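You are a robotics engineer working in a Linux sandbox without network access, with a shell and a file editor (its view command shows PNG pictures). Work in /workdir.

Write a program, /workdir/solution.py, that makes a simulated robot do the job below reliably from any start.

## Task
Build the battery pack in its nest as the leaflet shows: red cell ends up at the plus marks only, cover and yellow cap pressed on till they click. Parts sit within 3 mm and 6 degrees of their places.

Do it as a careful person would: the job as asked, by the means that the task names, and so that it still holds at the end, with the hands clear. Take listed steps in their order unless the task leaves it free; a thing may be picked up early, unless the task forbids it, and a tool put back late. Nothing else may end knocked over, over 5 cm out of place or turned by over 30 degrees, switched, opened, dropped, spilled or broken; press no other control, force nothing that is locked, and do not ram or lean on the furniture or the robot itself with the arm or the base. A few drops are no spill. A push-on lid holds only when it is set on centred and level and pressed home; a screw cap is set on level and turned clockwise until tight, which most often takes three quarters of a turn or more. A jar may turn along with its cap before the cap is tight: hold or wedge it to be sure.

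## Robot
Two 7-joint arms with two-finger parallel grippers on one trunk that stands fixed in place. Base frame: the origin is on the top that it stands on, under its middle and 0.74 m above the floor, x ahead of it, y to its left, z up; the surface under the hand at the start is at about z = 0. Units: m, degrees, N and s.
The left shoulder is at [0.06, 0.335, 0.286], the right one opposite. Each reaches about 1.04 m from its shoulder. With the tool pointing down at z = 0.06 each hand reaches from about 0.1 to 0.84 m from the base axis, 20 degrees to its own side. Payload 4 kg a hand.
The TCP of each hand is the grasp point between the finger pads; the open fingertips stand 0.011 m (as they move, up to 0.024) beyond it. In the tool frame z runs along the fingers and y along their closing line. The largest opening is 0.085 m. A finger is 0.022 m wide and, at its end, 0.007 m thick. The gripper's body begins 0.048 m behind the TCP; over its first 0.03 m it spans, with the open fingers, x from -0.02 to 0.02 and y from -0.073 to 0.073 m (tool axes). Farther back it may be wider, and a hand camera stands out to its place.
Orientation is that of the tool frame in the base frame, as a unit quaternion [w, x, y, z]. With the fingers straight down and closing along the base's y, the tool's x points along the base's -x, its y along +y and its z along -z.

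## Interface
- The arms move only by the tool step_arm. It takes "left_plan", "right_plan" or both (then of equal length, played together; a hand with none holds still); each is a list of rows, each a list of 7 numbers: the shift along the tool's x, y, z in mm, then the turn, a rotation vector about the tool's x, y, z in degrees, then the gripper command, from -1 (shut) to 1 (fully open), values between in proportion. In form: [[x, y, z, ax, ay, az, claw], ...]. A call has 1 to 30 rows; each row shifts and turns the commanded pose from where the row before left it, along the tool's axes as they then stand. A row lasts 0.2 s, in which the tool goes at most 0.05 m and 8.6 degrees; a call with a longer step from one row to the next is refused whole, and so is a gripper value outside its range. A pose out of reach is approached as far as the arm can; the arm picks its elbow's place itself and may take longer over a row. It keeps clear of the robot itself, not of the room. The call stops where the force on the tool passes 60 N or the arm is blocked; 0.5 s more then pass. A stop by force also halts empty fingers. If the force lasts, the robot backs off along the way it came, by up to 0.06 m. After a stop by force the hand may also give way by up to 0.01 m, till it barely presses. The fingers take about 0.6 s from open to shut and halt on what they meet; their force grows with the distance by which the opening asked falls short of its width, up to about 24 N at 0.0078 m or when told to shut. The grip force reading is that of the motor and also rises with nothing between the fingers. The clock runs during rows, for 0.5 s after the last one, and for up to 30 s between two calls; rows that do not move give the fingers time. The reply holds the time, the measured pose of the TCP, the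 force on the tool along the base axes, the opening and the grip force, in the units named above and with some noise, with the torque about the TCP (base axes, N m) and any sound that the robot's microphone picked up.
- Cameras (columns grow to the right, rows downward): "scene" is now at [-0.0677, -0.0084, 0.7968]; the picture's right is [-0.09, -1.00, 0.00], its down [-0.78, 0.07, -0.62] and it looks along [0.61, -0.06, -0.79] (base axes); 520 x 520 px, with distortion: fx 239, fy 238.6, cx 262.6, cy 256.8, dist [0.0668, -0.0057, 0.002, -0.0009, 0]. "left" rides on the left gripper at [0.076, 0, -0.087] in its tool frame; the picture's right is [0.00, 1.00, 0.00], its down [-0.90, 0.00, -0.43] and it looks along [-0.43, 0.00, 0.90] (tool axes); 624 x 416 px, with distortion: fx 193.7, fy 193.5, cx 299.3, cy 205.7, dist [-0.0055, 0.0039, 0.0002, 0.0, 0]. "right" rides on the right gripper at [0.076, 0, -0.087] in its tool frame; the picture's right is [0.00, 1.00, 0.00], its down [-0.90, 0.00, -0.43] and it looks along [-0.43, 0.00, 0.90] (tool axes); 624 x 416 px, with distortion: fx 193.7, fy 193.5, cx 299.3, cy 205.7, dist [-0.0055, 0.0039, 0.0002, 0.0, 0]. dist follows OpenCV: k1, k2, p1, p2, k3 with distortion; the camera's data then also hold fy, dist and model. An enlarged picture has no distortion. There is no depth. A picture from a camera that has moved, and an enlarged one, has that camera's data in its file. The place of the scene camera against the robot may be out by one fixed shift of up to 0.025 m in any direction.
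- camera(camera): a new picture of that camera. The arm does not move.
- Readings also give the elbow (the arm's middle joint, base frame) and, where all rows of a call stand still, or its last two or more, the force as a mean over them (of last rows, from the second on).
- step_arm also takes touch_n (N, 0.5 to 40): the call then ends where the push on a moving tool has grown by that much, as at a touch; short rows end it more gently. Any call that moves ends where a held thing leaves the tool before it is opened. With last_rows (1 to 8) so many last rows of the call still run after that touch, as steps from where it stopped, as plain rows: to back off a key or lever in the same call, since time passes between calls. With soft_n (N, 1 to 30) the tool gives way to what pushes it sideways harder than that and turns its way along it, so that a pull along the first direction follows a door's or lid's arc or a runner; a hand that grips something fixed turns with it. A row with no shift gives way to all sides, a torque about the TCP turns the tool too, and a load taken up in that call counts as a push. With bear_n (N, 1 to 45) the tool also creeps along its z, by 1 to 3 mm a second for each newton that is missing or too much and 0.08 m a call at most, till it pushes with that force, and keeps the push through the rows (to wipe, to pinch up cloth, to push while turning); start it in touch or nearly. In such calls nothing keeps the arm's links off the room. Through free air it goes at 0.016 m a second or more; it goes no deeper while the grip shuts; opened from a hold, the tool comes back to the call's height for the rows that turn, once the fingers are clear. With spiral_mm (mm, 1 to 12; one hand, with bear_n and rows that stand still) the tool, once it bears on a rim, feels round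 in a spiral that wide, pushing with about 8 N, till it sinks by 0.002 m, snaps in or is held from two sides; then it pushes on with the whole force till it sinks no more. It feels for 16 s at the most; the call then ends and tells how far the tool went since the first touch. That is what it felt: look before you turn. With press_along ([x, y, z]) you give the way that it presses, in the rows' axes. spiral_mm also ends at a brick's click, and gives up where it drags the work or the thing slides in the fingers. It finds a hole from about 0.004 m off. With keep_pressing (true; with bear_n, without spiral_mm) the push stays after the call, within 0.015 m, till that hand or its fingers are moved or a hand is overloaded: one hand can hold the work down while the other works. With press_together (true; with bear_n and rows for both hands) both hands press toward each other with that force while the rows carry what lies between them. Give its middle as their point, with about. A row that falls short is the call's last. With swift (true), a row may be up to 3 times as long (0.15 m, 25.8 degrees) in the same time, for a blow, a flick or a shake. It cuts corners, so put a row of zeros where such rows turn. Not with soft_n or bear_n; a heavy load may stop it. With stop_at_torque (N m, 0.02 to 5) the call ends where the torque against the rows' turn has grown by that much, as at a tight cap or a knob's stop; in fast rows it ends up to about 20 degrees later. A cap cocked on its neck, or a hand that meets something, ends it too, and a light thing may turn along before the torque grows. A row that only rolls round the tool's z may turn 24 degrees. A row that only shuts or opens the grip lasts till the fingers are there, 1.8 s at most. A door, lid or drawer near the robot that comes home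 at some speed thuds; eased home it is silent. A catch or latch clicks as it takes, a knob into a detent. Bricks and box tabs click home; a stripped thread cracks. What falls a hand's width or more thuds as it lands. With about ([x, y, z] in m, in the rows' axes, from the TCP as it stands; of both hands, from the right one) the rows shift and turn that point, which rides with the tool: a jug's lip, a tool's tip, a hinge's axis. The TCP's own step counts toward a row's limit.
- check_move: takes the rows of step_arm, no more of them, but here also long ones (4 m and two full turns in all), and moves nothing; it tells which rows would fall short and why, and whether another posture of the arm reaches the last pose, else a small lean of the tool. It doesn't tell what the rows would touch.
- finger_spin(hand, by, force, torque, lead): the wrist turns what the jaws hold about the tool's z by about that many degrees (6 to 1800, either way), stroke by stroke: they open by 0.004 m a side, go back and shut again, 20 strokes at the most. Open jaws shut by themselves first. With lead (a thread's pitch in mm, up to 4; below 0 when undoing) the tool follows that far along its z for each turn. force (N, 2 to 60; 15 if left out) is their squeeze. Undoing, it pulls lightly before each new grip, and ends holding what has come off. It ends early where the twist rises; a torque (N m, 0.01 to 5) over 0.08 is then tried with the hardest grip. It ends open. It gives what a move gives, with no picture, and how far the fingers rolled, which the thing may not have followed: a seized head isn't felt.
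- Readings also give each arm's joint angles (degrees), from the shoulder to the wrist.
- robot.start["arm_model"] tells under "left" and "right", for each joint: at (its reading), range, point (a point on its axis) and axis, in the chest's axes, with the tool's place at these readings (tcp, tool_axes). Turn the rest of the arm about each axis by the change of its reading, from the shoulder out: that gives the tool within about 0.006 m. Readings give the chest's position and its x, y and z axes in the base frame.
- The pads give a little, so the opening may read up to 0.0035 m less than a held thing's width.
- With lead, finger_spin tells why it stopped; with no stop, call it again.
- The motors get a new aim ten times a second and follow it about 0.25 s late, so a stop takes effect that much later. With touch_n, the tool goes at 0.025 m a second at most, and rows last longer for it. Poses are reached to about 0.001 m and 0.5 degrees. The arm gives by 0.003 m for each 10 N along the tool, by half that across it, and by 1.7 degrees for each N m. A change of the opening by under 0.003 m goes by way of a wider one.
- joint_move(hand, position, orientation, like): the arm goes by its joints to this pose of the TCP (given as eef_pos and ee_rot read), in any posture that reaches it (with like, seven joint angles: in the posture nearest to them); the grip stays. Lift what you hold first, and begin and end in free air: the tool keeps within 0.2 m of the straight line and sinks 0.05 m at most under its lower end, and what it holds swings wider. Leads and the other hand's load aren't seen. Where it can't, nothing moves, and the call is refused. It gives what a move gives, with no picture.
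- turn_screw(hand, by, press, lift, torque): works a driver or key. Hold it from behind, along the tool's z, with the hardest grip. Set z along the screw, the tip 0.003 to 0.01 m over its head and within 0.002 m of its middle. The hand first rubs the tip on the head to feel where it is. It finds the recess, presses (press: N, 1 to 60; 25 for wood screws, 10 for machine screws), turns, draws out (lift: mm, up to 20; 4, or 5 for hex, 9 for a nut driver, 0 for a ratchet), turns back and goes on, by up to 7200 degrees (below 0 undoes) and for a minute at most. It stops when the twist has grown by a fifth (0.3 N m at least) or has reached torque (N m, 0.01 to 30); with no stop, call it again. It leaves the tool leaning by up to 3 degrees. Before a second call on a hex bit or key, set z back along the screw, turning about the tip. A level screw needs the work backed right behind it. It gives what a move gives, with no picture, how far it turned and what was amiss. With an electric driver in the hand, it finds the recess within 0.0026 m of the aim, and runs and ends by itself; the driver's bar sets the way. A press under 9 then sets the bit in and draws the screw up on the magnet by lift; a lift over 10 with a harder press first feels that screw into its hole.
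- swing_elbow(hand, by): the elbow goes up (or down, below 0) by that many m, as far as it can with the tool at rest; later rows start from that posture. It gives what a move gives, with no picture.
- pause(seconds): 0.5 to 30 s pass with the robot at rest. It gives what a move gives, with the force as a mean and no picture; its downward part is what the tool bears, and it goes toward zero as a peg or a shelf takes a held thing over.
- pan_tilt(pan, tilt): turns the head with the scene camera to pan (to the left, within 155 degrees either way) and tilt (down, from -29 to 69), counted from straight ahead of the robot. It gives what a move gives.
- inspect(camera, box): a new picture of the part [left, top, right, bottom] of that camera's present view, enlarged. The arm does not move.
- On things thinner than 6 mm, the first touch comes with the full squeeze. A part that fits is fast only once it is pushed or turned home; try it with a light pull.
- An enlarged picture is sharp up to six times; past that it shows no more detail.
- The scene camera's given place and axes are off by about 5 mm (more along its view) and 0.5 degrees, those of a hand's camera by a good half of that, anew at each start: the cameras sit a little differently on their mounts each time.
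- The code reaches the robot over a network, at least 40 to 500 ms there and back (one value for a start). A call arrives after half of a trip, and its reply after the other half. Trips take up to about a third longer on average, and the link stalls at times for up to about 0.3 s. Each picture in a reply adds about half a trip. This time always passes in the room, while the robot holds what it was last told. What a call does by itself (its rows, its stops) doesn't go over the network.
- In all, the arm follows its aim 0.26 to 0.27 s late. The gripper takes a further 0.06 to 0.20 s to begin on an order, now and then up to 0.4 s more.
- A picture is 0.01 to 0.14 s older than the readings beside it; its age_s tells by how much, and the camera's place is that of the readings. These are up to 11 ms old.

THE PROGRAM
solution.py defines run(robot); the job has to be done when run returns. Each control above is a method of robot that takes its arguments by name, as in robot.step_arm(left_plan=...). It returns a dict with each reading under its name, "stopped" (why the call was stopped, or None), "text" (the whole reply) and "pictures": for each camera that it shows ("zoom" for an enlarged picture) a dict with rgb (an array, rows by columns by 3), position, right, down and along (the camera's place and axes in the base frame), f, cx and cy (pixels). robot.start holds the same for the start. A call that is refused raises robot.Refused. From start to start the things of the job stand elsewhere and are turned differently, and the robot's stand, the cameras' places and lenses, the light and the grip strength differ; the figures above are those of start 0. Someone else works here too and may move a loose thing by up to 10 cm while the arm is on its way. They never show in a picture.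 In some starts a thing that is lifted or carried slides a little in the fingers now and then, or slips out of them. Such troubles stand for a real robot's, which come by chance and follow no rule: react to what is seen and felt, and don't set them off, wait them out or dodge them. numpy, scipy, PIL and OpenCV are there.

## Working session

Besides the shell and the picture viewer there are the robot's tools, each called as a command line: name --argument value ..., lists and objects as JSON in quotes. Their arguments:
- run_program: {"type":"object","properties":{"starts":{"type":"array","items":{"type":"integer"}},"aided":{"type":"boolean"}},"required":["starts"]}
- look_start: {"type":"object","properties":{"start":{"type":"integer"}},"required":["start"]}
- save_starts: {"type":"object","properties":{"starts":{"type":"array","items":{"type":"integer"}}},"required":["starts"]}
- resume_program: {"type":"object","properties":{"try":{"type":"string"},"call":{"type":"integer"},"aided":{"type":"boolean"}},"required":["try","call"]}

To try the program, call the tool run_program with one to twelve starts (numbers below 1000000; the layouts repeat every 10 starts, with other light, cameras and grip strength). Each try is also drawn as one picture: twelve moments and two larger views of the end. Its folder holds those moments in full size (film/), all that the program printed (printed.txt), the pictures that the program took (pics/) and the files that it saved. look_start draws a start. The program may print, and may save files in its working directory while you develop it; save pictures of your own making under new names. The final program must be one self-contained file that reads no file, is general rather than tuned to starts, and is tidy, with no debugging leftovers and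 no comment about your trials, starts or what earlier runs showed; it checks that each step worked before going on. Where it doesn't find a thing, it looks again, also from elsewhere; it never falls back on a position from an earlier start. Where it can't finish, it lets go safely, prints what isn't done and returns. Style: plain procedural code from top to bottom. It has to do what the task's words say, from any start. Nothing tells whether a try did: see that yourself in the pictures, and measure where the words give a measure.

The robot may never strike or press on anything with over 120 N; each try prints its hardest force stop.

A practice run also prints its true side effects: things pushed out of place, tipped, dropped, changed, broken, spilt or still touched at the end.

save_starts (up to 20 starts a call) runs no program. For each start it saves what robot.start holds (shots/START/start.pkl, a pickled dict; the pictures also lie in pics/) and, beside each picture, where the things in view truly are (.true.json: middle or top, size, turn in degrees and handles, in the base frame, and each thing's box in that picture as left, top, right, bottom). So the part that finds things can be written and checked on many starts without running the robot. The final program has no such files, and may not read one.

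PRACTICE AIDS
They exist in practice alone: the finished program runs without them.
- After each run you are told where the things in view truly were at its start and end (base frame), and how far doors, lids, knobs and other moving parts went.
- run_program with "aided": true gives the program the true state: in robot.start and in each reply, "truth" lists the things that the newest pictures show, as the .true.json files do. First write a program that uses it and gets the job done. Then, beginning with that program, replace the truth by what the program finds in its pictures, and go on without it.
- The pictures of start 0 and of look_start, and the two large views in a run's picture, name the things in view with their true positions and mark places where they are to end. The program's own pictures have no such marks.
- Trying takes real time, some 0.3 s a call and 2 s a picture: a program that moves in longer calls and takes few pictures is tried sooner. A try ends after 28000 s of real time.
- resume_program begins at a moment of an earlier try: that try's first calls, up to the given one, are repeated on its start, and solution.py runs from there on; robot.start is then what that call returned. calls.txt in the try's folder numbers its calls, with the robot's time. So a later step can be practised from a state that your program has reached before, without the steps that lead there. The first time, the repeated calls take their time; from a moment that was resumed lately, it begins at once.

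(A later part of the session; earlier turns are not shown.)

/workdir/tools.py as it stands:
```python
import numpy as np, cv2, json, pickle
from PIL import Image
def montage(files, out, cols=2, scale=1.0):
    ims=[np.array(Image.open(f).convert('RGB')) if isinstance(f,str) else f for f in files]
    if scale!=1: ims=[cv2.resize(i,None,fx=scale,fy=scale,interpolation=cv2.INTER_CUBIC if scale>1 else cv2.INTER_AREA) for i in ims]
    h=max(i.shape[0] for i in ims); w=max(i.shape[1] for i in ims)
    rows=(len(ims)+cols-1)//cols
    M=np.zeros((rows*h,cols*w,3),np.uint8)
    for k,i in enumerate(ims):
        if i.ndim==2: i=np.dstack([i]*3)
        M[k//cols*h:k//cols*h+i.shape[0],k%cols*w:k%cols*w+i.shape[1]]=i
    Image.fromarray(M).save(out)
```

run_program --starts '[0]'

```text
start 0: the program ran to its end; ended at 175 s after 139 calls; force stops 0; side effects: none; picture: runs/008_start0/film.png
truly, at the start (base frame, m): pack shell middle [0.387, -0.227, 0.012], turned 84.0 degrees; pack cell middle [0.462, -0.216, 0.039], turned 90.0 degrees; pack cell middle [0.462, -0.3, 0.039], turned 90.0 degrees; pack cell middle [0.462, -0.258, 0.039], turned 90.0 degrees; pack cell middle [0.462, -0.342, 0.039], turned 90.0 degrees; pack cell middle [0.462, -0.384, 0.039], turned 90.0 degrees; pack cell middle [0.508, -0.258, 0.039], turned 90.0 degrees; pack cell middle [0.508, -0.216, 0.039], turned 90.0 degrees; pack cell middle [0.508, -0.3, 0.039], turned 90.0 degrees; pack cell middle [0.508, -0.342, 0.039], turned 90.0 degrees; pack cell middle [0.508, -0.384, 0.039], turned 90.0 degrees; cell frame middle [0.355, -0.433, 0.008], turned 55.0 degrees; narrow bus plate middle [0.524, 0.086, 0.012], turned 86.0 degrees; wide bus plate middle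 [0.528, 0.138, 0.012], turned 86.0 degrees; wide bus plate middle [0.532, 0.198, 0.012], turned 86.0 degrees; protection board middle [0.4, 0.163, 0.011], turned 76.0 degrees
truly, at the end (base frame, m): pack shell middle [0.387, -0.227, 0.012], turned 84.0 degrees; pack cell middle [0.462, -0.216, 0.039], turned 90.0 degrees; pack cell middle [0.462, -0.3, 0.039], turned 90.0 degrees; pack cell middle [0.462, -0.258, 0.039], turned 90.0 degrees; pack cell middle [0.462, -0.342, 0.039], turned 90.0 degrees; pack cell middle [0.462, -0.384, 0.039], turned 90.0 degrees; pack cell middle [0.508, -0.258, 0.039], turned 90.0 degrees; pack cell middle [0.508, -0.216, 0.039], turned 90.0 degrees; pack cell middle [0.508, -0.3, 0.039], turned 90.0 degrees; pack cell middle [0.508, -0.342, 0.039], turned 90.0 degrees; pack cell middle [0.508, -0.384, 0.039], turned 90.0 degrees; cell frame middle [0.355, -0.433, 0.008], turned 55.0 degrees; narrow bus plate middle [0.524, 0.086, 0.012], turned 86.0 degrees; wide bus plate middle [0.528, 0.138, 0.012], turned 86.0 degrees; wide bus plate middle [0.532, 0.198, 0.012], turned 86.0 degrees; protection board middle [0.4, 0.163, 0.011], turned 76.0 degrees
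0.06   0.12 ] err [-0.4 -0.3 -0.6] [-0.23 -0.23 -0.  ] F [-0.2, 0.5, -0.2] w 0.0851 [33.2, 28.0, -11.6, 109.7, 8.4, 43.1, -49.7] 118.3
right -> [ 0.44 -0.06  0.12] err [ 1.4 -0.1  0. ] [ 0.  0. -0.] F [0.3, 0.0, 0.0] w 0.0851 [27.9, 34.1, -11.0, 97.7, 8.2, 49.0, -42.4] 121.4
right -> [ 0.4  -0.06  0.06] err [-0.2  0.6 -0.2] [-0.11  0.11  0.23] F [0.1, -0.7, 0.6] w 0.0851 [32.0, 37.2, -9.4, 107.3, 9.6, 36.5, -47.0] 124.5
right -> [ 0.4  -0.06  0.2 ] err [-1.  -1.2 -0.4] [0.   0.   0.23] F [0.2, 0.4, -0.1] w 0.0851 [29.7, 23.7, -11.9, 98.1, 5.6, 58.8, -43.4] 127.9
right -> [ 0.4117 -0.0883  0.12  ] err [-0.1  0.8  0.5] [0.11 0.04 0.03] F [-0.1, -1.3, 0.4] w 0.0851 [19.7, 31.3, -21.0, 105.3, 14.8, 46.1, -3.2] 131.7
right -> [ 0.44 -0.1   0.12] err [ 0.  -0.6  0. ] [ 0.08 -0.08 -0.  ] F [-0.2, 0.0, -0.7] w 0.0851 [8.3, 35.8, -34.1, 102.0, 25.3, 49.9, 36.1] 135.5
right -> [ 0.44 -0.08  0.07] err [-0.5 -0.6  0.5] [ 0.    0.   -0.08] F [0.2, 0.0, 0.3] w 0.0851 [13.4, 41.4, -30.4, 102.5, 28.7, 44.0, 31.3] 138.5
right -> [ 0.4259 -0.0741  0.12  ] err [1.6 1.1 0.5] [-0.17  0.14 -0.09] F [0.7, 0.1, -0.3] w 0.0851 [17.3, 26.7, -20.6, 116.5, 15.9, 24.3, -3.4] 142.3
right -> [ 0.36 -0.06  0.1 ] err [-0.4  0.1 -0.1] [ 0.13 -0.18  0.1 ] F [0.0, 0.3, -0.7] w 0.0851 [27.4, 36.9, -11.9, 99.9, -2.4, 55.6, -36.0] 146.4
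right -> [ 0.4117 -0.0317  0.12  ] err [0.2 0.2 0. ] [ 0.19  0.17 -0.39] F [-0.2, 0.2, -0.6] w 0.0851 [43.9, 32.7, 5.7, 99.4, -4.4, 48.1, -81.5] 150.2
right -> [ 0.44 -0.02  0.12] err [ 0.3 -0.   0.3] [-0.24 -0.08 -0.16] F [0.0, -0.9, -0.1] w 0.0851 [50.9, 36.4, 18.4, 93.5, -13.3, 52.3, -117.9] 154.0
right -> [ 0.44 -0.04  0.07] err [ 0.  -0.8 -1. ] [-0.16 -0.   -0.16] F [-0.6, 0.0, -0.5] w 0.0851 [48.1, 39.9, 16.8, 98.9, -15.2, 43.6, -114.0] 157.0
right -> [ 0.44 -0.06  0.17] err [ 0.  -0.1  0.6] [0.45 0.19 0.44] F [-0.5, 0.9, 0.6] w 0.0851 [38.2, 28.9, 4.9, 94.8, -3.3, 56.4, -76.7] 160.8
right -> [ 0.45 -0.2   0.25] err [-0.5  0.7  1. ] [ 0.11 -0.23  0.23] F [0.4, -0.5, -0.2] w 0.0851 [16.5, 16.9, -2.5, 97.1, 0.9, 65.6, -19.0] 164.7
right -> [ 0.45 -0.2   0.25] err [ 0.4 -0.3  0. ] [ 0.    0.23 -0.11] F [0.1, -0.7, 0.4] w 0.0426 [16.3, 17.4, -2.4, 96.7, 0.7, 66.1, -19.0] 168.1
right -> [ 0.45 -0.2   0.25] err [-0.7 -0.5 -0.1] [ 0.    0.   -0.23] F [0.4, -0.5, 0.2] w 0.0 [16.4, 17.1, -2.4, 97.1, 0.8, 65.8, -19.2] 171.4
right -> [ 0.45 -0.3   0.25] err [0.9 0.2 0.1] [-0.   -0.11 -0.11] F [-0.8, 0.2, -0.7] w 0.0853 [5.0, 14.7, 1.0, 100.3, -0.3, 64.9, -4.0] 174.7
```

```bash
cd /workdir; d=$(ls -d runs/* | tail -1); echo $d; cat $d/printed.txt | cut -c1-170 | head -95
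```

```text
runs/008_start0
clock: 8.9
left_eef_pos: [0.4497, 0.2002, 0.2499]
left_ee_rot: [0.002, 1.0, 0.0, -0.002]
left_wrist_force: [-1.2, 0.0, 0.1]
left_ft_torque: [0.03, 0.02, -0.01]
left_gripper_width: 0.0855
left_finger_force: 0.0
left_joint angles: [10.5, 17.7, -10.0, 96.6, 3.0, 66.1, -21.3]
left_elbow: [0.1866, 0.313, 0.6899]
right_eef_pos: [0.5428, -0.3853, 0.2462]
right_ee_rot: [0.001, -0.001, 1.0, 0.0]
right_wrist_force: [0.1, 0.3, 0.4]
right_ft_torque: [0.0, 0.02, 0.02]
right_gripper_width: 0.0851
right_finger_force: 0.1
right_joint angles: [25.5, 33.6, 54.2, 84.3, -27.5, 76.1, -149.3]
right_elbow: [0.2767, -0.235, 0.6358]
chest position: [-0.0001, -0.0, 0.2857]
chest axes: [[1.0, 0.0, 0.0], [0.0, 1.0, 0.0], [0.0, 0.0, 1.0]]
head pan, tilt: [-5.2, 52.0]
clock: 16.4
left_eef_pos: [0.4498, 0.2002, 0.25]
left_ee_rot: [0.002, 1.0, 0.0, -0.002]
left_wrist_force: [0.2, -0.6, 0.3]
left_ft_torque: [-0.01, 0.02, 0.03]
left_gripper_width: 0.0855
left_finger_force: 0.0
left_joint angles: [10.5, 17.7, -10.0, 96.6, 3.0, 66.1, -21.3]
left_elbow: [0.1853, 0.3111, 0.6899]
right_eef_pos: [0.4501, -0.2004, 0.2501]
right_ee_rot: [-0.001, 1.0, -0.002, -0.002]
right_wrist_force: [0.2, -0.2, 0.9]
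right_ft_torque: [-0.01, -0.02, -0.01]
right_gripper_width: 0.0851
right_finger_force: 0.1
right_joint angles: [11.9, 17.6, -8.2, 96.6, 2.6, 66.1, -21.0]
right_elbow: [0.1847, -0.3103, 0.6855]
chest position: [-0.0001, -0.0, 0.2857]
chest axes: [[1.0, 0.0, 0.0], [0.0, 1.0, 0.0], [0.0, 0.0, 1.0]]
head pan, tilt: [-5.2, 52.0]
left -> [ 0.4  -0.06  0.12] err [ 0.8 -0.3 -1.7] [ 0.34 -0.46  0.  ] F [-0.7, -1.0, -0.5] w 0.0855 [43.0, 39.5, -10.0, 87.1, 8.4, 54.2, -55.7] 18.8
pause [400.9 -60.1 118.3] [-1.1e-01  4.6e-01  1.8e+02] [0.4, 0.3, 0.2] 0.0855 0.1 20.0
pause [400.9 -60.1 118.3] [-1.1e-01  4.6e-01  1.8e+02] [-0.1, 0.4, 0.2] 0.0855 0.1 21.3
pause [400.9 -60.  118.3] [-1.1e-01  4.6e-01  1.8e+02] [-1.0, -0.6, -1.0] 0.0855 0.0 22.5
zero [400.9 -60.  118.3] [-1.1e-01  4.6e-01  1.8e+02] [1.0, -0.1, 0.4] 0.0855 0.1 23.5
zero [400.9 -60.1 118.3] [-1.1e-01  4.6e-01  1.8e+02] [0.0, 0.3, 0.0] 0.0855 0.1 24.5
zero [400.9 -60.  118.3] [-1.1e-01  4.6e-01  1.8e+02] [-0.2, -0.5, 0.2] 0.0855 0.1 25.6
x0.3 [400.9 -60.  118.3] [-1.1e-01  4.6e-01  1.8e+02] [0.1, -1.0, 0.6] 0.0855 0.0 26.6
x0.3 [401.8 -60.2 118.4] [-1.1e-01  4.6e-01  1.8e+02] [0.4, 0.3, -0.5] 0.0855 0.1 27.6
x0.3 [401.7 -60.2 118.4] [-1.1e-01  4.6e-01  1.8e+02] [0.1, -0.5, 0.2] 0.0855 0.0 28.6
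x0.3 [401.7 -60.2 118.4] [-1.1e-01  4.6e-01  1.8e+02] [-0.4, 0.2, -0.1] 0.0855 0.1 29.6
x0.3 [401.7 -60.2 118.4] [-1.1e-01  4.6e-01  1.8e+02] [0.4, 0.1, 0.4] 0.0855 0.1 30.6
x-0.3 [401.7 -60.2 118.4] [-1.1e-01  4.6e-01  1.8e+02] [0.3, -1.3, 0.0] 0.0855 0.1 31.6
x-0.3 [401.6 -60.3 118.4] [-1.1e-01  4.6e-01  1.8e+02] [0.1, 0.0, -0.2] 0.0855 0.2 32.6
x-0.3 [401.7 -60.2 118.4] [-1.1e-01  4.6e-01  1.8e+02] [-0.4, 0.8, -0.4] 0.0855 0.1 33.5
x-0.3 [400.3 -60.1 118.3] [-1.1e-01  4.6e-01  1.8e+02] [0.3, -0.1, -0.1] 0.0855 0.0 34.5
x-0.3 [400.5 -60.2 119.5] [-1.1e-01  4.6e-01  1.8e+02] [-0.4, 0.6, -0.6] 0.0855 0.0 35.6
x1 [401.8 -60.1 119.5] [-1.1e-01  4.6e-01  1.8e+02] [-0.7, 0.4, 0.1] 0.0855 0.1 36.6
x-1 [400.6 -60.1 118.4] [-1.1e-01  4.6e-01  1.8e+02] [0.4, -0.1, 0.3] 0.0855 0.0 37.6
y0.3 [400.7 -60.1 118.5] [-1.1e-01  4.6e-01  1.8e+02] [-0.2, 0.5, -0.1] 0.0855 0.0 38.5
y0.3 [400.7 -60.1 118.5] [-1.1e-01  4.6e-01  1.8e+02] [-0.1, -0.2, -0.1] 0.0855 0.0 39.6
y0.3 [400.4 -61.3 118.4] [-1.1e-01  4.6e-01  1.8e+02] [-0.3, 0.0, 0.4] 0.0855 0.0 40.6
y0.3 [400.5 -61.1 118.4] [-1.1e-01  4.6e-01  1.8e+02] [0.5, -0.2, 0.2] 0.0855 0.0 41.6
y0.3 [400.5 -61.1 118.4] [-1.1e-01  4.6e-01  1.8e+02] [0.1, -0.4, 0.5] 0.0855 0.1 42.6
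y-0.3 [400.5 -61.1 118.4] [-1.1e-01  4.6e-01  1.8e+02] [-0.4, 0.1, 0.0] 0.0855 0.1 43.6
y-0.3 [400.5 -61.1 118.4] [-1.1e-01  4.6e-01  1.8e+02] [0.4, 0.9, -0.5] 0.0855 0.0 44.5
y-0.3 [400.5 -59.9 118.1] [-1.1e-01  4.6e-01  1.8e+02] [1.2, -0.3, -0.4] 0.0855 0.1 45.5
y-0.3 [400.5 -60.  118.2] [-1.1e-01  4.6e-01  1.8e+02] [1.2, 0.8, 0.5] 0.0855 0.0 46.5
y-0.3 [400.5 -60.  118.1] [-1.1e-01  4.6e-01  1.8e+02] [1.2, 0.4, -0.9] 0.0855 0.1 47.6
y1 [400.5 -60.  118.1] [-1.1e-01  4.6e-01  1.8e+02] [0.6, -0.6, 0.0] 0.0855 0.0 48.6
y-1 [400.5 -60.  118.1] [-1.1e-01  4.6e-01  1.8e+02] [0.2, 1.6, 0.0] 0.0855 0.0 49.6
z30 [400.7 -59.   88.9] [ -0.23   0.46 180.  ] [0.3, -0.8, -0.2] 0.0855 0.0 50.5
pause [400.9 -59.   89.4] [-1.1e-01  4.6e-01  1.8e+02] [0.0, -0.2, 1.3] 0.0855 0.0 51.8
z-30 [401.7 -60.1 118.8] [  0.     0.46 180.  ] [0.3, -0.4, -1.1] 0.0855 0.1 52.8
pause [401.4 -59.8 117.8] [-1.1e-01  4.6e-01  1.8e+02] [-0.2, -0.9, -0.3] 0.0855 0.1 54.0
z30 [401.4 -59.5  88.2] [  -0.34    0.34 -179.89] [-0.4, -0.6, 0.4] 0.0855 0.0 55.0
pause [401.2 -59.4  88.1] [  -0.23    0.34 -179.89] [0.0, -0.5, 0.0] 0.0855 0.0 56.2
z-30 [401.3 -59.3 118.9] [ -0.23   0.46 180.  ] [-0.4, 0.5, -0.2] 0.0855 0.1 57.3
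pause [401.3 -59.5 118.5] [  -0.34    0.34 -179.89] [0.2, -0.2, 0.1] 0.0855 0.1 58.6
left -> [ 0.364 -0.06   0.12 ] err [-1.2  0.5  1.1] [-0.23  0.11  0.11] F [0.1, 0.1, 0.2] w 0.0855 [44.8, 36.7, -11.2, 92.3, 8.3, 51.7, -59.0] 59.5
left -> [ 0.44 -0.06  0.12] err [ 0.5 -2.1 -0.3] [ 0.23 -0.   -0.11] F [-0.7, 0.5, 0.9] w 0.0855 [39.9, 42.8, -10.4, 80.1, 8.5, 58.0, -52.1] 62.7
left -> [ 0.4  -0.06  0.06] err [0.5 0.9 0. ] [-0.23  0.    0.  ] F [0.1, 0.4, 0.5] w 0.0855 [42.8, 44.4, -9.5, 90.3, 9.1, 45.8, -56.0] 65.8
left -> [ 0.4  -0.06  0.2 ] err [-0.9  1.1  0.1] [-0.   -0.34 -0.23] F [0.4, 0.7, 0.8] w 0.0855 [42.5, 33.6, -10.8, 81.0, 6.8, 65.9, -54.1] 69.2
left -> [ 0.4117 -0.0317  0.12  ] err [-0.6 -0.2  0.2] [ 0.19  0.17 -0.03] F [-0.8, -0.5, -0.1] w 0.0855 [32.2, 39.7, -22.3, 89.3, 17.3, 54.7, -15.0] 73.0
left -> [ 0.44 -0.02  0.12] err [-0.7 -1.2 -0.2] [-0.08 -0.08 -0.08] F [0.4, -1.0, 0.7] w 0.0855 [23.3, 43.5, -33.5, 86.7, 26.7, 57.9, 26.3] 76.8
left -> [ 0.44 -0.04  0.07] err [ 0.4  1.1 -0.6] [0.   0.16 0.  ] F [-0.7, -1.0, 1.2] w 0.0855 [26.4, 48.9, -30.9, 86.1, 28.8, 53.2, 23.8] 79.8
left -> [ 0.4259 -0.0459  0.12  ] err [-0.3 -0.3  0.1] [-0.07  0.24  0.27] F [0.5, 0.2, 0.2] w 0.0855 [33.6, 33.7, -17.9, 102.6, 20.0, 31.4, -18.4] 83.7
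left -> [ 0.36 -0.06  0.1 ] err [-0.4 -0.5 -1.2] [-0.   -0.41  0.  ] F [0.4, -0.1, 1.2] w 0.0855 [38.5, 45.0, -12.9, 82.7, -2.0, 62.7, -47.4] 87.7
left -> [ 0.4117 -0.0883  0.12  ] err [0.9 0.2 1. ] [0.17 0.19 0.18] F [0.7, 0.2, -0.2] w 0.0855 [51.9, 42.1, 3.9, 80.2, -3.0, 58.1, -92.6] 91.5
left -> [ 0.44 -0.1   0.12] err [-15.7   7.1  -0.4] [  0.     0.   -25.16] F [0.3, 0.5, 0.1] w 0.0855 [54.1, 43.4, 9.0, 78.0, -7.3, 59.2, -108.5] 94.8
left -> [ 0.44 -0.08  0.07] err [-0.7  0.3  0.3] [0.   0.32 0.32] F [-0.2, -0.5, 0.0] w 0.0855 [49.5, 47.3, 4.6, 80.1, -4.4, 53.0, -134.0] 98.6
left -> [ 0.44 -0.06  0.17] err [0.2 0.4 0.1] [-0.11 -0.04 -0.33] F [0.2, 0.4, 0.0] w 0.0855 [41.8, 38.6, -6.7, 77.3, 4.6, 64.2, -93.6] 102.4
left -> [0.45 0.2  0.25] err [ 0.1 -0.6  0.7] [ 0.23 -0.23 -0.11] F [1.0, -0.6, 0.2] w 0.0855 [4.0, 18.4, -19.3, 96.4, 6.8, 66.3, -25.1] 106.4
left -> [0.45 0.2  0.25] err [0.4 0.  0.1] [-0.11  0.    0.  ] F [0.1, -0.1, -0.2] w 0.0426 [3.7, 18.5, -19.3, 96.4, 6.4, 66.2, -24.7] 109.7
left -> [0.45 0.2  0.25] err [-0.1  1.1 -0.2] [-0.11  0.    0.  ] F [-0.8, -0.1, 0.4] w 0.0003 [3.6, 18.4, -19.2, 96.5, 6.4, 66.2, -24.6] 113.0
```

```bash
cd /workdir; cat >> tools.py <<'E'
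from scipy.spatial.transform import Rotation as Rot
from scipy import ndimage as ndi
from scipy.optimize import least_squares
import glob
np.set_printoptions(precision=3,suppress=True,linewidth=200)
def load(f): return pickle.load(open(f,'rb'))
def last(): return sorted(glob.glob('runs/*'))[-1]+'/'
def tproj(pic,P):
    d=np.asarray(P,float)-pic['position']; z=d@pic['along']
    return np.stack([pic['cx']+pic['f']*(d@pic['right'])/z, pic['cy']+pic['f']*(d@pic['down'])/z],-1)
def tortho(pic,c,yaw,hu,hv,z,res=0.0002):
    a=np.radians(yaw); eu=np.array([np.cos(a),np.sin(a),0]); ev=np.array([-np.sin(a),np.cos(a),0])
    U,V=np.meshgrid(np.arange(-hu,hu+res/2,res),np.arange(hv,-hv-res/2,-res))
    P=np.array([c[0],c[1],z])+U[...,None]*eu+V[...,None]*ev
    uv=tproj(pic,P).astype(np.float32)
    return cv2.remap(pic['rgb'],uv[...,0],uv[...,1],cv2.INTER_CUBIC),P
E
python3 - <<'E'
from tools import *
ims=[]
for f in sorted(glob.glob('runs/008_start0/left*.pkl')+glob.glob('runs/008_start0/right*.pkl')):
    p=load(f); t,R=p['tcp2']; C=np.stack([p['right'],p['down'],p['along']],1)
    print(f[16:].ljust(12),(p['position']-t-R@[.076,0,-.0866])*1000, np.degrees(Rot.from_matrix(R.T@C).as_euler('xyz')),(p['tcp'][0]-t)*1000)
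    ims.append(tortho(p,(0.425,-0.065),90,0.1,0.075,0.006,0.0005)[0])
montage(ims,'tmp/m.png',5)
montage(sorted(glob.glob('runs/008_start0/f[lr]*.png')),'tmp/m2.png',3)
E
```

```text
left00.pkl   [-0.345  0.102  0.106] [-25.485   0.039  90.09 ] [-0.2  0.2  0.2]
left01.pkl   [-0.426  0.299 -0.151] [-25.475   0.094  90.033] [-0.3 -0.2  0.2]
left02.pkl   [-0.873  0.206  0.253] [-25.405   0.074  89.962] [ 0.4 -0.2  0.3]
left03.pkl   [-0.653  0.025  0.197] [-25.518   0.094  90.073] [-0.3  0.2  0.5]
left04.pkl   [-0.781  0.212 -0.643] [-25.491   0.156  90.098] [-0.2  0.4 -0.7]
left05.pkl   [-0.655 -0.1   -0.6  ] [-25.366   0.113  90.062] [0.2 0.  0. ]
left06.pkl   [-0.668 -0.468 -0.521] [-25.414   0.05   90.009] [-0.5 -0.1 -0.4]
left07.pkl   [-0.791  0.144  0.026] [-25.389   0.102  89.992] [-0.3 -0.1  0.4]
left08.pkl   [-0.336  0.093 -0.35 ] [-25.61   -0.001  89.913] [ 0.   0.  -0.4]
left09.pkl   [-0.906  0.287 -0.275] [-25.473   0.078  89.979] [ 0.4 -0.1  0.2]
left10.pkl   [-0.705  0.302 -0.2  ] [-25.58   -0.007  90.006] [0. 0. 0.]
left11.pkl   [-1.23  0.6  -0.3 ] [-25.517  -0.111  89.98 ] [-0.1  0.2 -0.4]
left12.pkl   [-0.707  0.207  0.199] [-25.488   0.103  90.16 ] [0.  0.2 0.3]
right13.pkl  [ 1.347  0.8   -0.103] [-25.526   0.092  90.034] [-0.2  0.3 -0.5]
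right14.pkl  [ 1.747  0.3   -0.003] [-25.577   0.096  90.039] [ 0.6 -0.2 -0.4]
right15.pkl  [1.228 0.223 0.253] [-25.492   0.088  90.059] [-0.1 -0.2 -0.1]
right16.pkl  [1.128 0.323 0.753] [-25.461   0.006  90.072] [-0.5  0.1  0.6]
right17.pkl  [ 1.221  0.993 -0.058] [-25.574   0.049  90.02 ] [0. 0. 0.]
right18.pkl  [ 1.115  0.422 -0.007] [-25.521  -0.01   89.993] [ 0.2 -0.4  0. ]
right19.pkl  [ 1.015  1.022 -0.107] [-25.542   0.029  90.032] [-0.1 -0.1  0.4]
right20.pkl  [1.5   0.683 0.425] [-25.537   0.095  90.172] [0.5 0.4 1.3]
right21.pkl  [1.379 0.379 0.018] [-25.484   0.096  90.138] [-0.2  0.  -0.1]
right22.pkl  [1.074 0.299 0.34 ] [-25.362   0.032  90.1  ] [0.3 0.2 0.1]
right23.pkl  [1.137 0.431 0.179] [-25.394  -0.013  90.022] [0.  0.2 0. ]
right24.pkl  [ 1.06  -0.392 -0.228] [-25.482   0.092  89.968] [ 0.  -0.2 -0.3]
right25.pkl  [1.2   0.243 0.44 ] [-25.407   0.005  90.005] [-0.2  0.   0.3]
```

View /workdir/tmp/m.png

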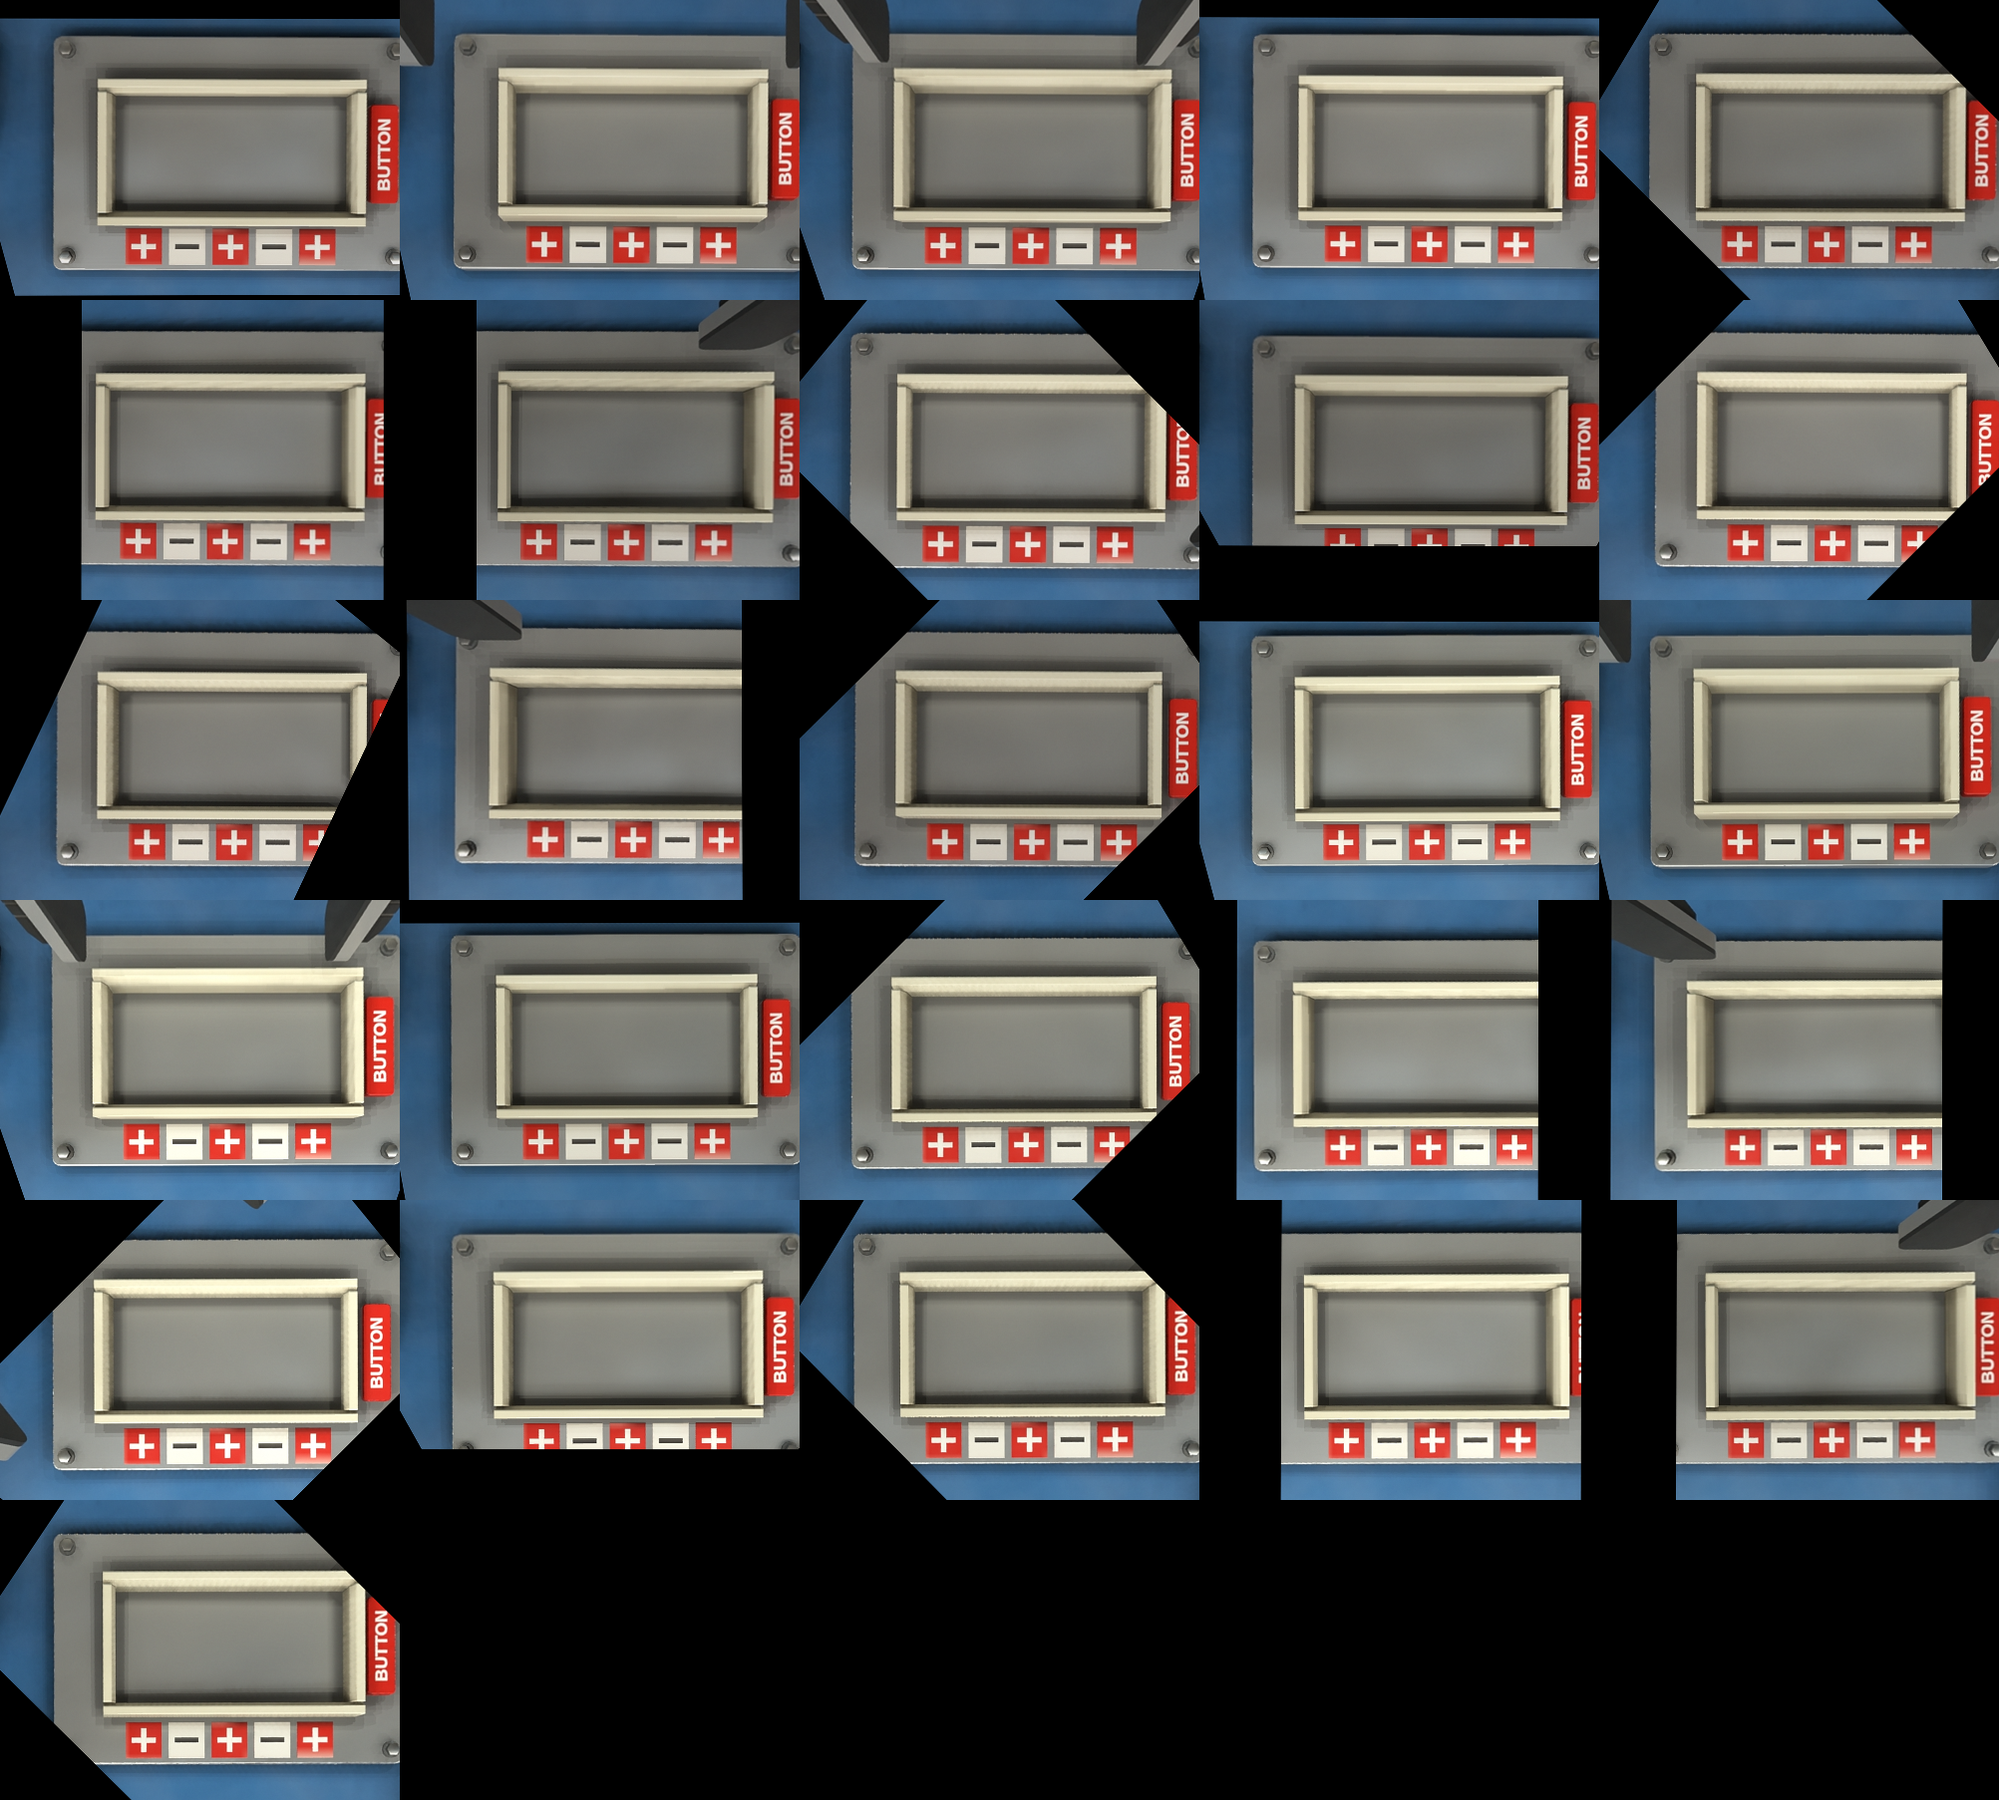

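View /workdir/tmp/m2.png

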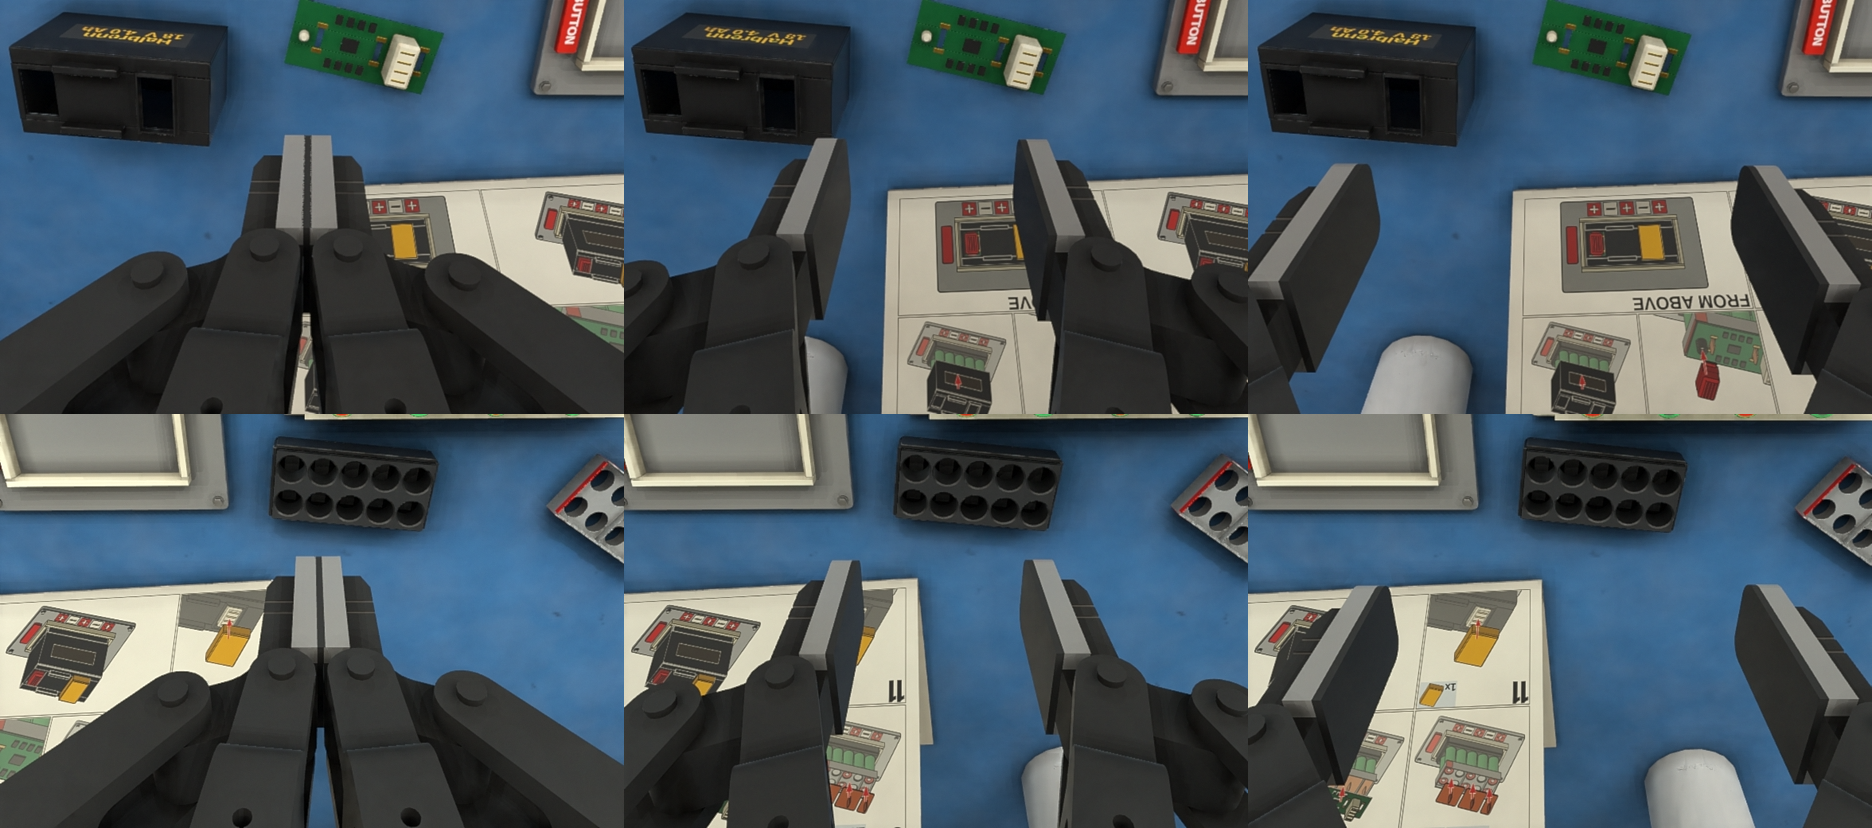

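```bash
cd /workdir; cat > ba.py <<'E'
from tools import *
res=0.0002
def templ(plus):
    g=np.arange(-40,41)*res*1000; X,Y=np.meshgrid(g,g)
    t=np.clip((6.4-abs(X))/.2+.5,0,1)*np.clip((1.3-abs(Y))/.2+.5,0,1)
    if plus: t=np.maximum(t,t.T)
    else: t=-t
    return cv2.GaussianBlur(t.astype(np.float32),(0,0),1.5)
def peak(m,i,j):
    f=lambda a,b,c:0.5*(a-c)/(a-2*b+c)
    return i+f(m[i-1,j],m[i,j],m[i+1,j]), j+f(m[i,j-1],m[i,j],m[i,j+1])
obs=[];pics=[]
ref=None
for f in sorted(glob.glob('runs/008_start0/left*.pkl')+glob.glob('runs/008_start0/right*.pkl')):
    p=load(f); p['hand']=0 if 'left' in f else 1; pics.append(p)
    im,P=tortho(p,(0.425,-0.065),90,0.11,0.075,0.006,res)
    G=im[...,1].astype(np.float32)
    if ref is None: ref=G[290:490,990:1035].copy(); 
    for k in range(6):
        T=templ(k%2==0) if k<5 else ref
        j0=int((0.11+0.015+(k-2)*0.0215)/res) if k<5 else 1012; i0=int((0.075+0.048)/res) if k<5 else 390
        h,w=T.shape[0]//2,T.shape[1]//2
        sub=G[i0-h-30:i0+h+31,j0-w-30:j0+w+31]
        m=cv2.matchTemplate(sub,T,cv2.TM_CCOEFF_NORMED); i,j=np.unravel_index(m.argmax(),m.shape)
        if m.max()<0.8 or min(i,j)<1 or i>=m.shape[0]-1 or j>=m.shape[1]-1: continue
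        if (im[i0-30+i-h:i0-30+i+h,j0-30+j-w:j0-30+j+w].sum(2)==0).any(): continue
        a,b=peak(m,i,j); a+=i0-30; b+=j0-30
        X=np.array([ndi.map_coordinates(P[...,c],[[a],[b]],order=1)[0] for c in range(3)])
        obs.append((len(pics)-1,k,tproj(p,X),X))
print(len(obs))
X0=np.array([np.mean([o[3] for o in obs if o[1]==k],0) for k in range(6)]); print(X0)
C0=Rot.from_euler('xyz',[-25.5,0,90],degrees=True).as_matrix()
for mode in ('pic','tcp','tcp2','picpos_tcprot'):
  for freef in (0,1):
    def resid(x):
        X=x[14:32].reshape(6,3); out=[]
        for n,k,uv,_ in obs:
            p=pics[n]; m=x[6*p['hand']:6*p['hand']+6]
            if mode.startswith('pic'): C=np.stack([p['right'],p['down'],p['along']],1); c=p['position']
            else: t,R=p[mode]; C=R@C0; c=t+R@[.076,0,-.0866]
            if mode=='picpos_tcprot': C=p['tcp2'][1]@C0
            c=c+C@C0.T@m[:3]; C=C@Rot.from_rotvec(m[3:]).as_matrix()
            d=C.T@(X[k]-c+p['hand']*x[32:35]); ff=p['f']*(1+freef*x[12+p['hand']])
            out+=list((d[:2]/d[2]*ff+[p['cx'],p['cy']]-uv)*d[2]/p['f']*1000)
        return np.r_[out,x[32:35]*1e-3]
    r=least_squares(resid,np.r_[np.zeros(14),X0.ravel(),0,0,0],x_scale=1e-3)
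    e=r.fun[:-3].reshape(-1,2)
    print(mode,freef,'rms mm',e.std(0),'\n L',r.x[:3]*1000,np.degrees(r.x[3:6]),'R',r.x[6:9]*1000,np.degrees(r.x[9:12]),r.x[12:14],r.x[32:]*1000)
    if not freef: print(r.x[14:32].reshape(6,3).T*1000)
    if mode=='pic' and not freef:
        for n in range(len(pics)): 
            q=e[[o[0]==n for o in obs]]
            if len(q): print(n,q.mean(0),q.std(0))
E
python3 ba.py
```

```text
131
[[ 0.472 -0.093  0.006]
 [ 0.472 -0.072  0.006]
 [ 0.472 -0.05   0.006]
 [ 0.472 -0.028  0.006]
 [ 0.472 -0.007  0.006]
 [ 0.425  0.027  0.006]]
pic 0 rms mm [0.09  0.155] 
 L [-3.855  0.977  0.978] [ 0.306 -0.073 -0.337] R [ 0.836 -1.436 -2.239] [ 0.029 -0.144  0.15 ] [-5.336 -4.443] [1.984 0.37  0.313]
[[470.083 470.033 470.054 470.018 470.032 424.953]
 [-92.914 -71.424 -49.931 -28.438  -6.862  23.765]
 [  8.167   8.088   8.178   8.118   7.983  12.808]]
0 [0.126 0.274] [0.015 0.016]
1 [0.189 0.353] [0.021 0.023]
2 [-0.042 -0.057] [0.017 0.02 ]
3 [ 0.022 -0.152] [0.021 0.016]
4 [-0.045 -0.138] [0.047 0.024]
5 [-0.113  0.145] [0.021 0.039]
6 [-0.059 -0.094] [0.032 0.123]
7 [-0.055  0.003] [0.037 0.03 ]
8 [-0.011  0.01 ] [0. 0.]
9 [ 0.019 -0.16 ] [0.019 0.008]
10 [-0.156 -0.013] [0.008 0.014]
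11 [ 0.102 -0.087] [0.02  0.026]
12 [-0.051 -0.148] [0.023 0.029]
13 [0.016 0.123] [0.038 0.023]
14 [-0.058  0.024] [0.09  0.032]
15 [-0.018 -0.173] [0.045 0.043]
16 [-0.142 -0.164] [0.028 0.011]
17 [-0.038 -0.215] [0.033 0.009]
18 [0.003 0.159] [0.026 0.024]
19 [-0.011  0.153] [0.014 0.04 ]
20 [-0.018 -0.004] [0.04  0.039]
21 [ 0.118 -0.047] [0. 0.]
22 [ 0.046 -0.037] [0.018 0.02 ]
23 [ 0.07  -0.104] [0.008 0.04 ]
24 [0.003 0.07 ] [0.007 0.039]
25 [0.158 0.161] [0.017 0.009]
pic 1 rms mm [0.095 0.145] 
 L [-3.891  0.904  1.927] [ 0.199 -0.045 -0.362] R [ 0.82  -1.494 -1.608] [-0.039 -0.124  0.129] [-0.006 -0.004] [1.978 0.371 0.3  ]
tcp 0 rms mm [0.189 0.216] 
 L [-3.664  0.44   1.073] [ 0.299 -0.015 -0.173] R [ 1.056 -1.709 -4.911] [ 0.089 -0.074  0.203] [ 1.099 -3.31 ] [ 0.217 -0.115  2.602]
[[470.814 470.778 470.813 470.79  470.795 425.877]
 [-92.628 -71.203 -49.767 -28.325  -6.873  23.905]
 [  8.952   8.847   8.91    8.825   8.842  13.27 ]]
tcp 1 rms mm [0.187 0.216] 
 L [-3.668  0.467  0.698] [ 0.342 -0.027 -0.158] R [ 1.111 -1.638 -5.642] [ 0.166 -0.097  0.216] [0.002 0.005] [ 0.215 -0.117  2.567]
tcp2 0 rms mm [0.108 0.19 ] 
 L [-3.317  0.007  0.908] [ 0.283  0.198 -0.311] R [ 1.201 -1.024 -1.63 ] [-0.016 -0.219 -0.047] [ 3.229 -6.243] [-0.213  0.082 -0.117]
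[[471.233 471.122 471.081 470.982 470.923 425.939]
 [-92.648 -71.209 -49.775 -28.352  -6.921  23.473]
 [  8.657   8.632   8.779   8.78    8.821  13.629]]
tcp2 1 rms mm [0.11  0.187] 
 L [-3.296  0.001  0.995] [ 0.273  0.202 -0.32 ] R [ 1.134 -1.095 -0.932] [-0.09  -0.197 -0.055] [-0.    -0.005] [-0.21   0.085 -0.062]
picpos_tcprot 0 rms mm [0.123 0.208] 
 L [-3.504  0.546  2.036] [ 0.274  0.081 -0.312] R [ 0.655 -0.961 -2.658] [ 0.114 -0.26   0.07 ] [ 5.041 -1.359] [1.852 0.452 1.728]
[[470.339 470.259 470.251 470.186 470.171 425.045]
 [-92.755 -71.241 -49.726 -28.215  -6.654  23.876]
 [  6.903   6.862   6.993   6.975   6.909  11.763]]
picpos_tcprot 1 rms mm [0.128 0.196] 
 L [-3.504  0.487  2.824] [ 0.184  0.106 -0.341] R [ 0.565 -1.092 -1.345] [-0.026 -0.218  0.045] [-0.005 -0.008] [1.853 0.457 1.783]
```

```bash
cd /workdir; cat >> tools.py <<'E'
C0=Rot.from_euler('xyz',[-25.5,0,90],degrees=True).as_matrix()
CAL0={'left':([-3.855,0.977,0.978],[0.306,-0.073,-0.337],[0,0,0]),'right':([0.836,-1.436,-2.239],[0.029,-0.144,0.15],[1.984,0.37,0.313])}
def fix0(p,hand):
    t,r,o=CAL0[hand]; p=dict(p); C=np.stack([p['right'],p['down'],p['along']],1)
    p['position']=p['position']+C@C0.T@np.array(t)/1000-np.array(o)/1000
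    C=C@Rot.from_rotvec(np.radians(r)).as_matrix(); p['right'],p['down'],p['along']=C.T
    return p
def gridded(pic,c,yaw,hu,hv,z,res=0.00015,step=10,gamma=1,label=''):
    im=tortho(pic,c,yaw,hu,hv,z,res)[0]
    if gamma!=1: im=(255*(im/255.)**gamma).astype(np.uint8)
    im=np.ascontiguousarray(im); o=im.copy()
    for u in range(-int(hu*1000)//step*step,int(hu*1000)+1,step):
        x=int(round((u/1000+hu)/res)); cv2.line(o,(x,0),(x,im.shape[0]),(255,0,255),1); cv2.putText(im,str(u),(x+2,12),0,0.4,(255,255,0),1)
    for v in range(-int(hv*1000)//step*step,int(hv*1000)+1,step):
        y=int(round((hv-v/1000)/res)); cv2.line(o,(0,y),(im.shape[1],y),(255,0,255),1); cv2.putText(im,str(v),(2,y-2),0,0.4,(255,255,0),1)
    im=cv2.addWeighted(im,0.7,o,0.3,0); cv2.putText(im,label+' z=%.1f'%(z*1000),(30,im.shape[0]-5),0,0.5,(255,255,255),1)
    return im
E
python3 - <<'E'
from tools import *
d='runs/006_start0/'
L=lambda n:fix0(load(d+n+'.pkl'),'left'); R=lambda n:fix0(load(d+n+'.pkl'),'right')
ims=[]
for n in ('shell_0_0','shell_0_1'): ims.append(gridded(R(n),(0.387,-0.227),84,0.07,0.035,0.024,gamma=0.55,label=n))
for n in ('frame_0_0','frame_0_1'): ims.append(gridded(R(n),(0.355,-0.433),55,0.07,0.035,0.013,label=n))
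for n in ('board_0_0','board_0_1'): ims.append(gridded(L(n),(0.4,0.163),76,0.07,0.035,0.002,label=n))
montage(ims,'tmp/m.png',2)
E
```

```text
(no output)
```

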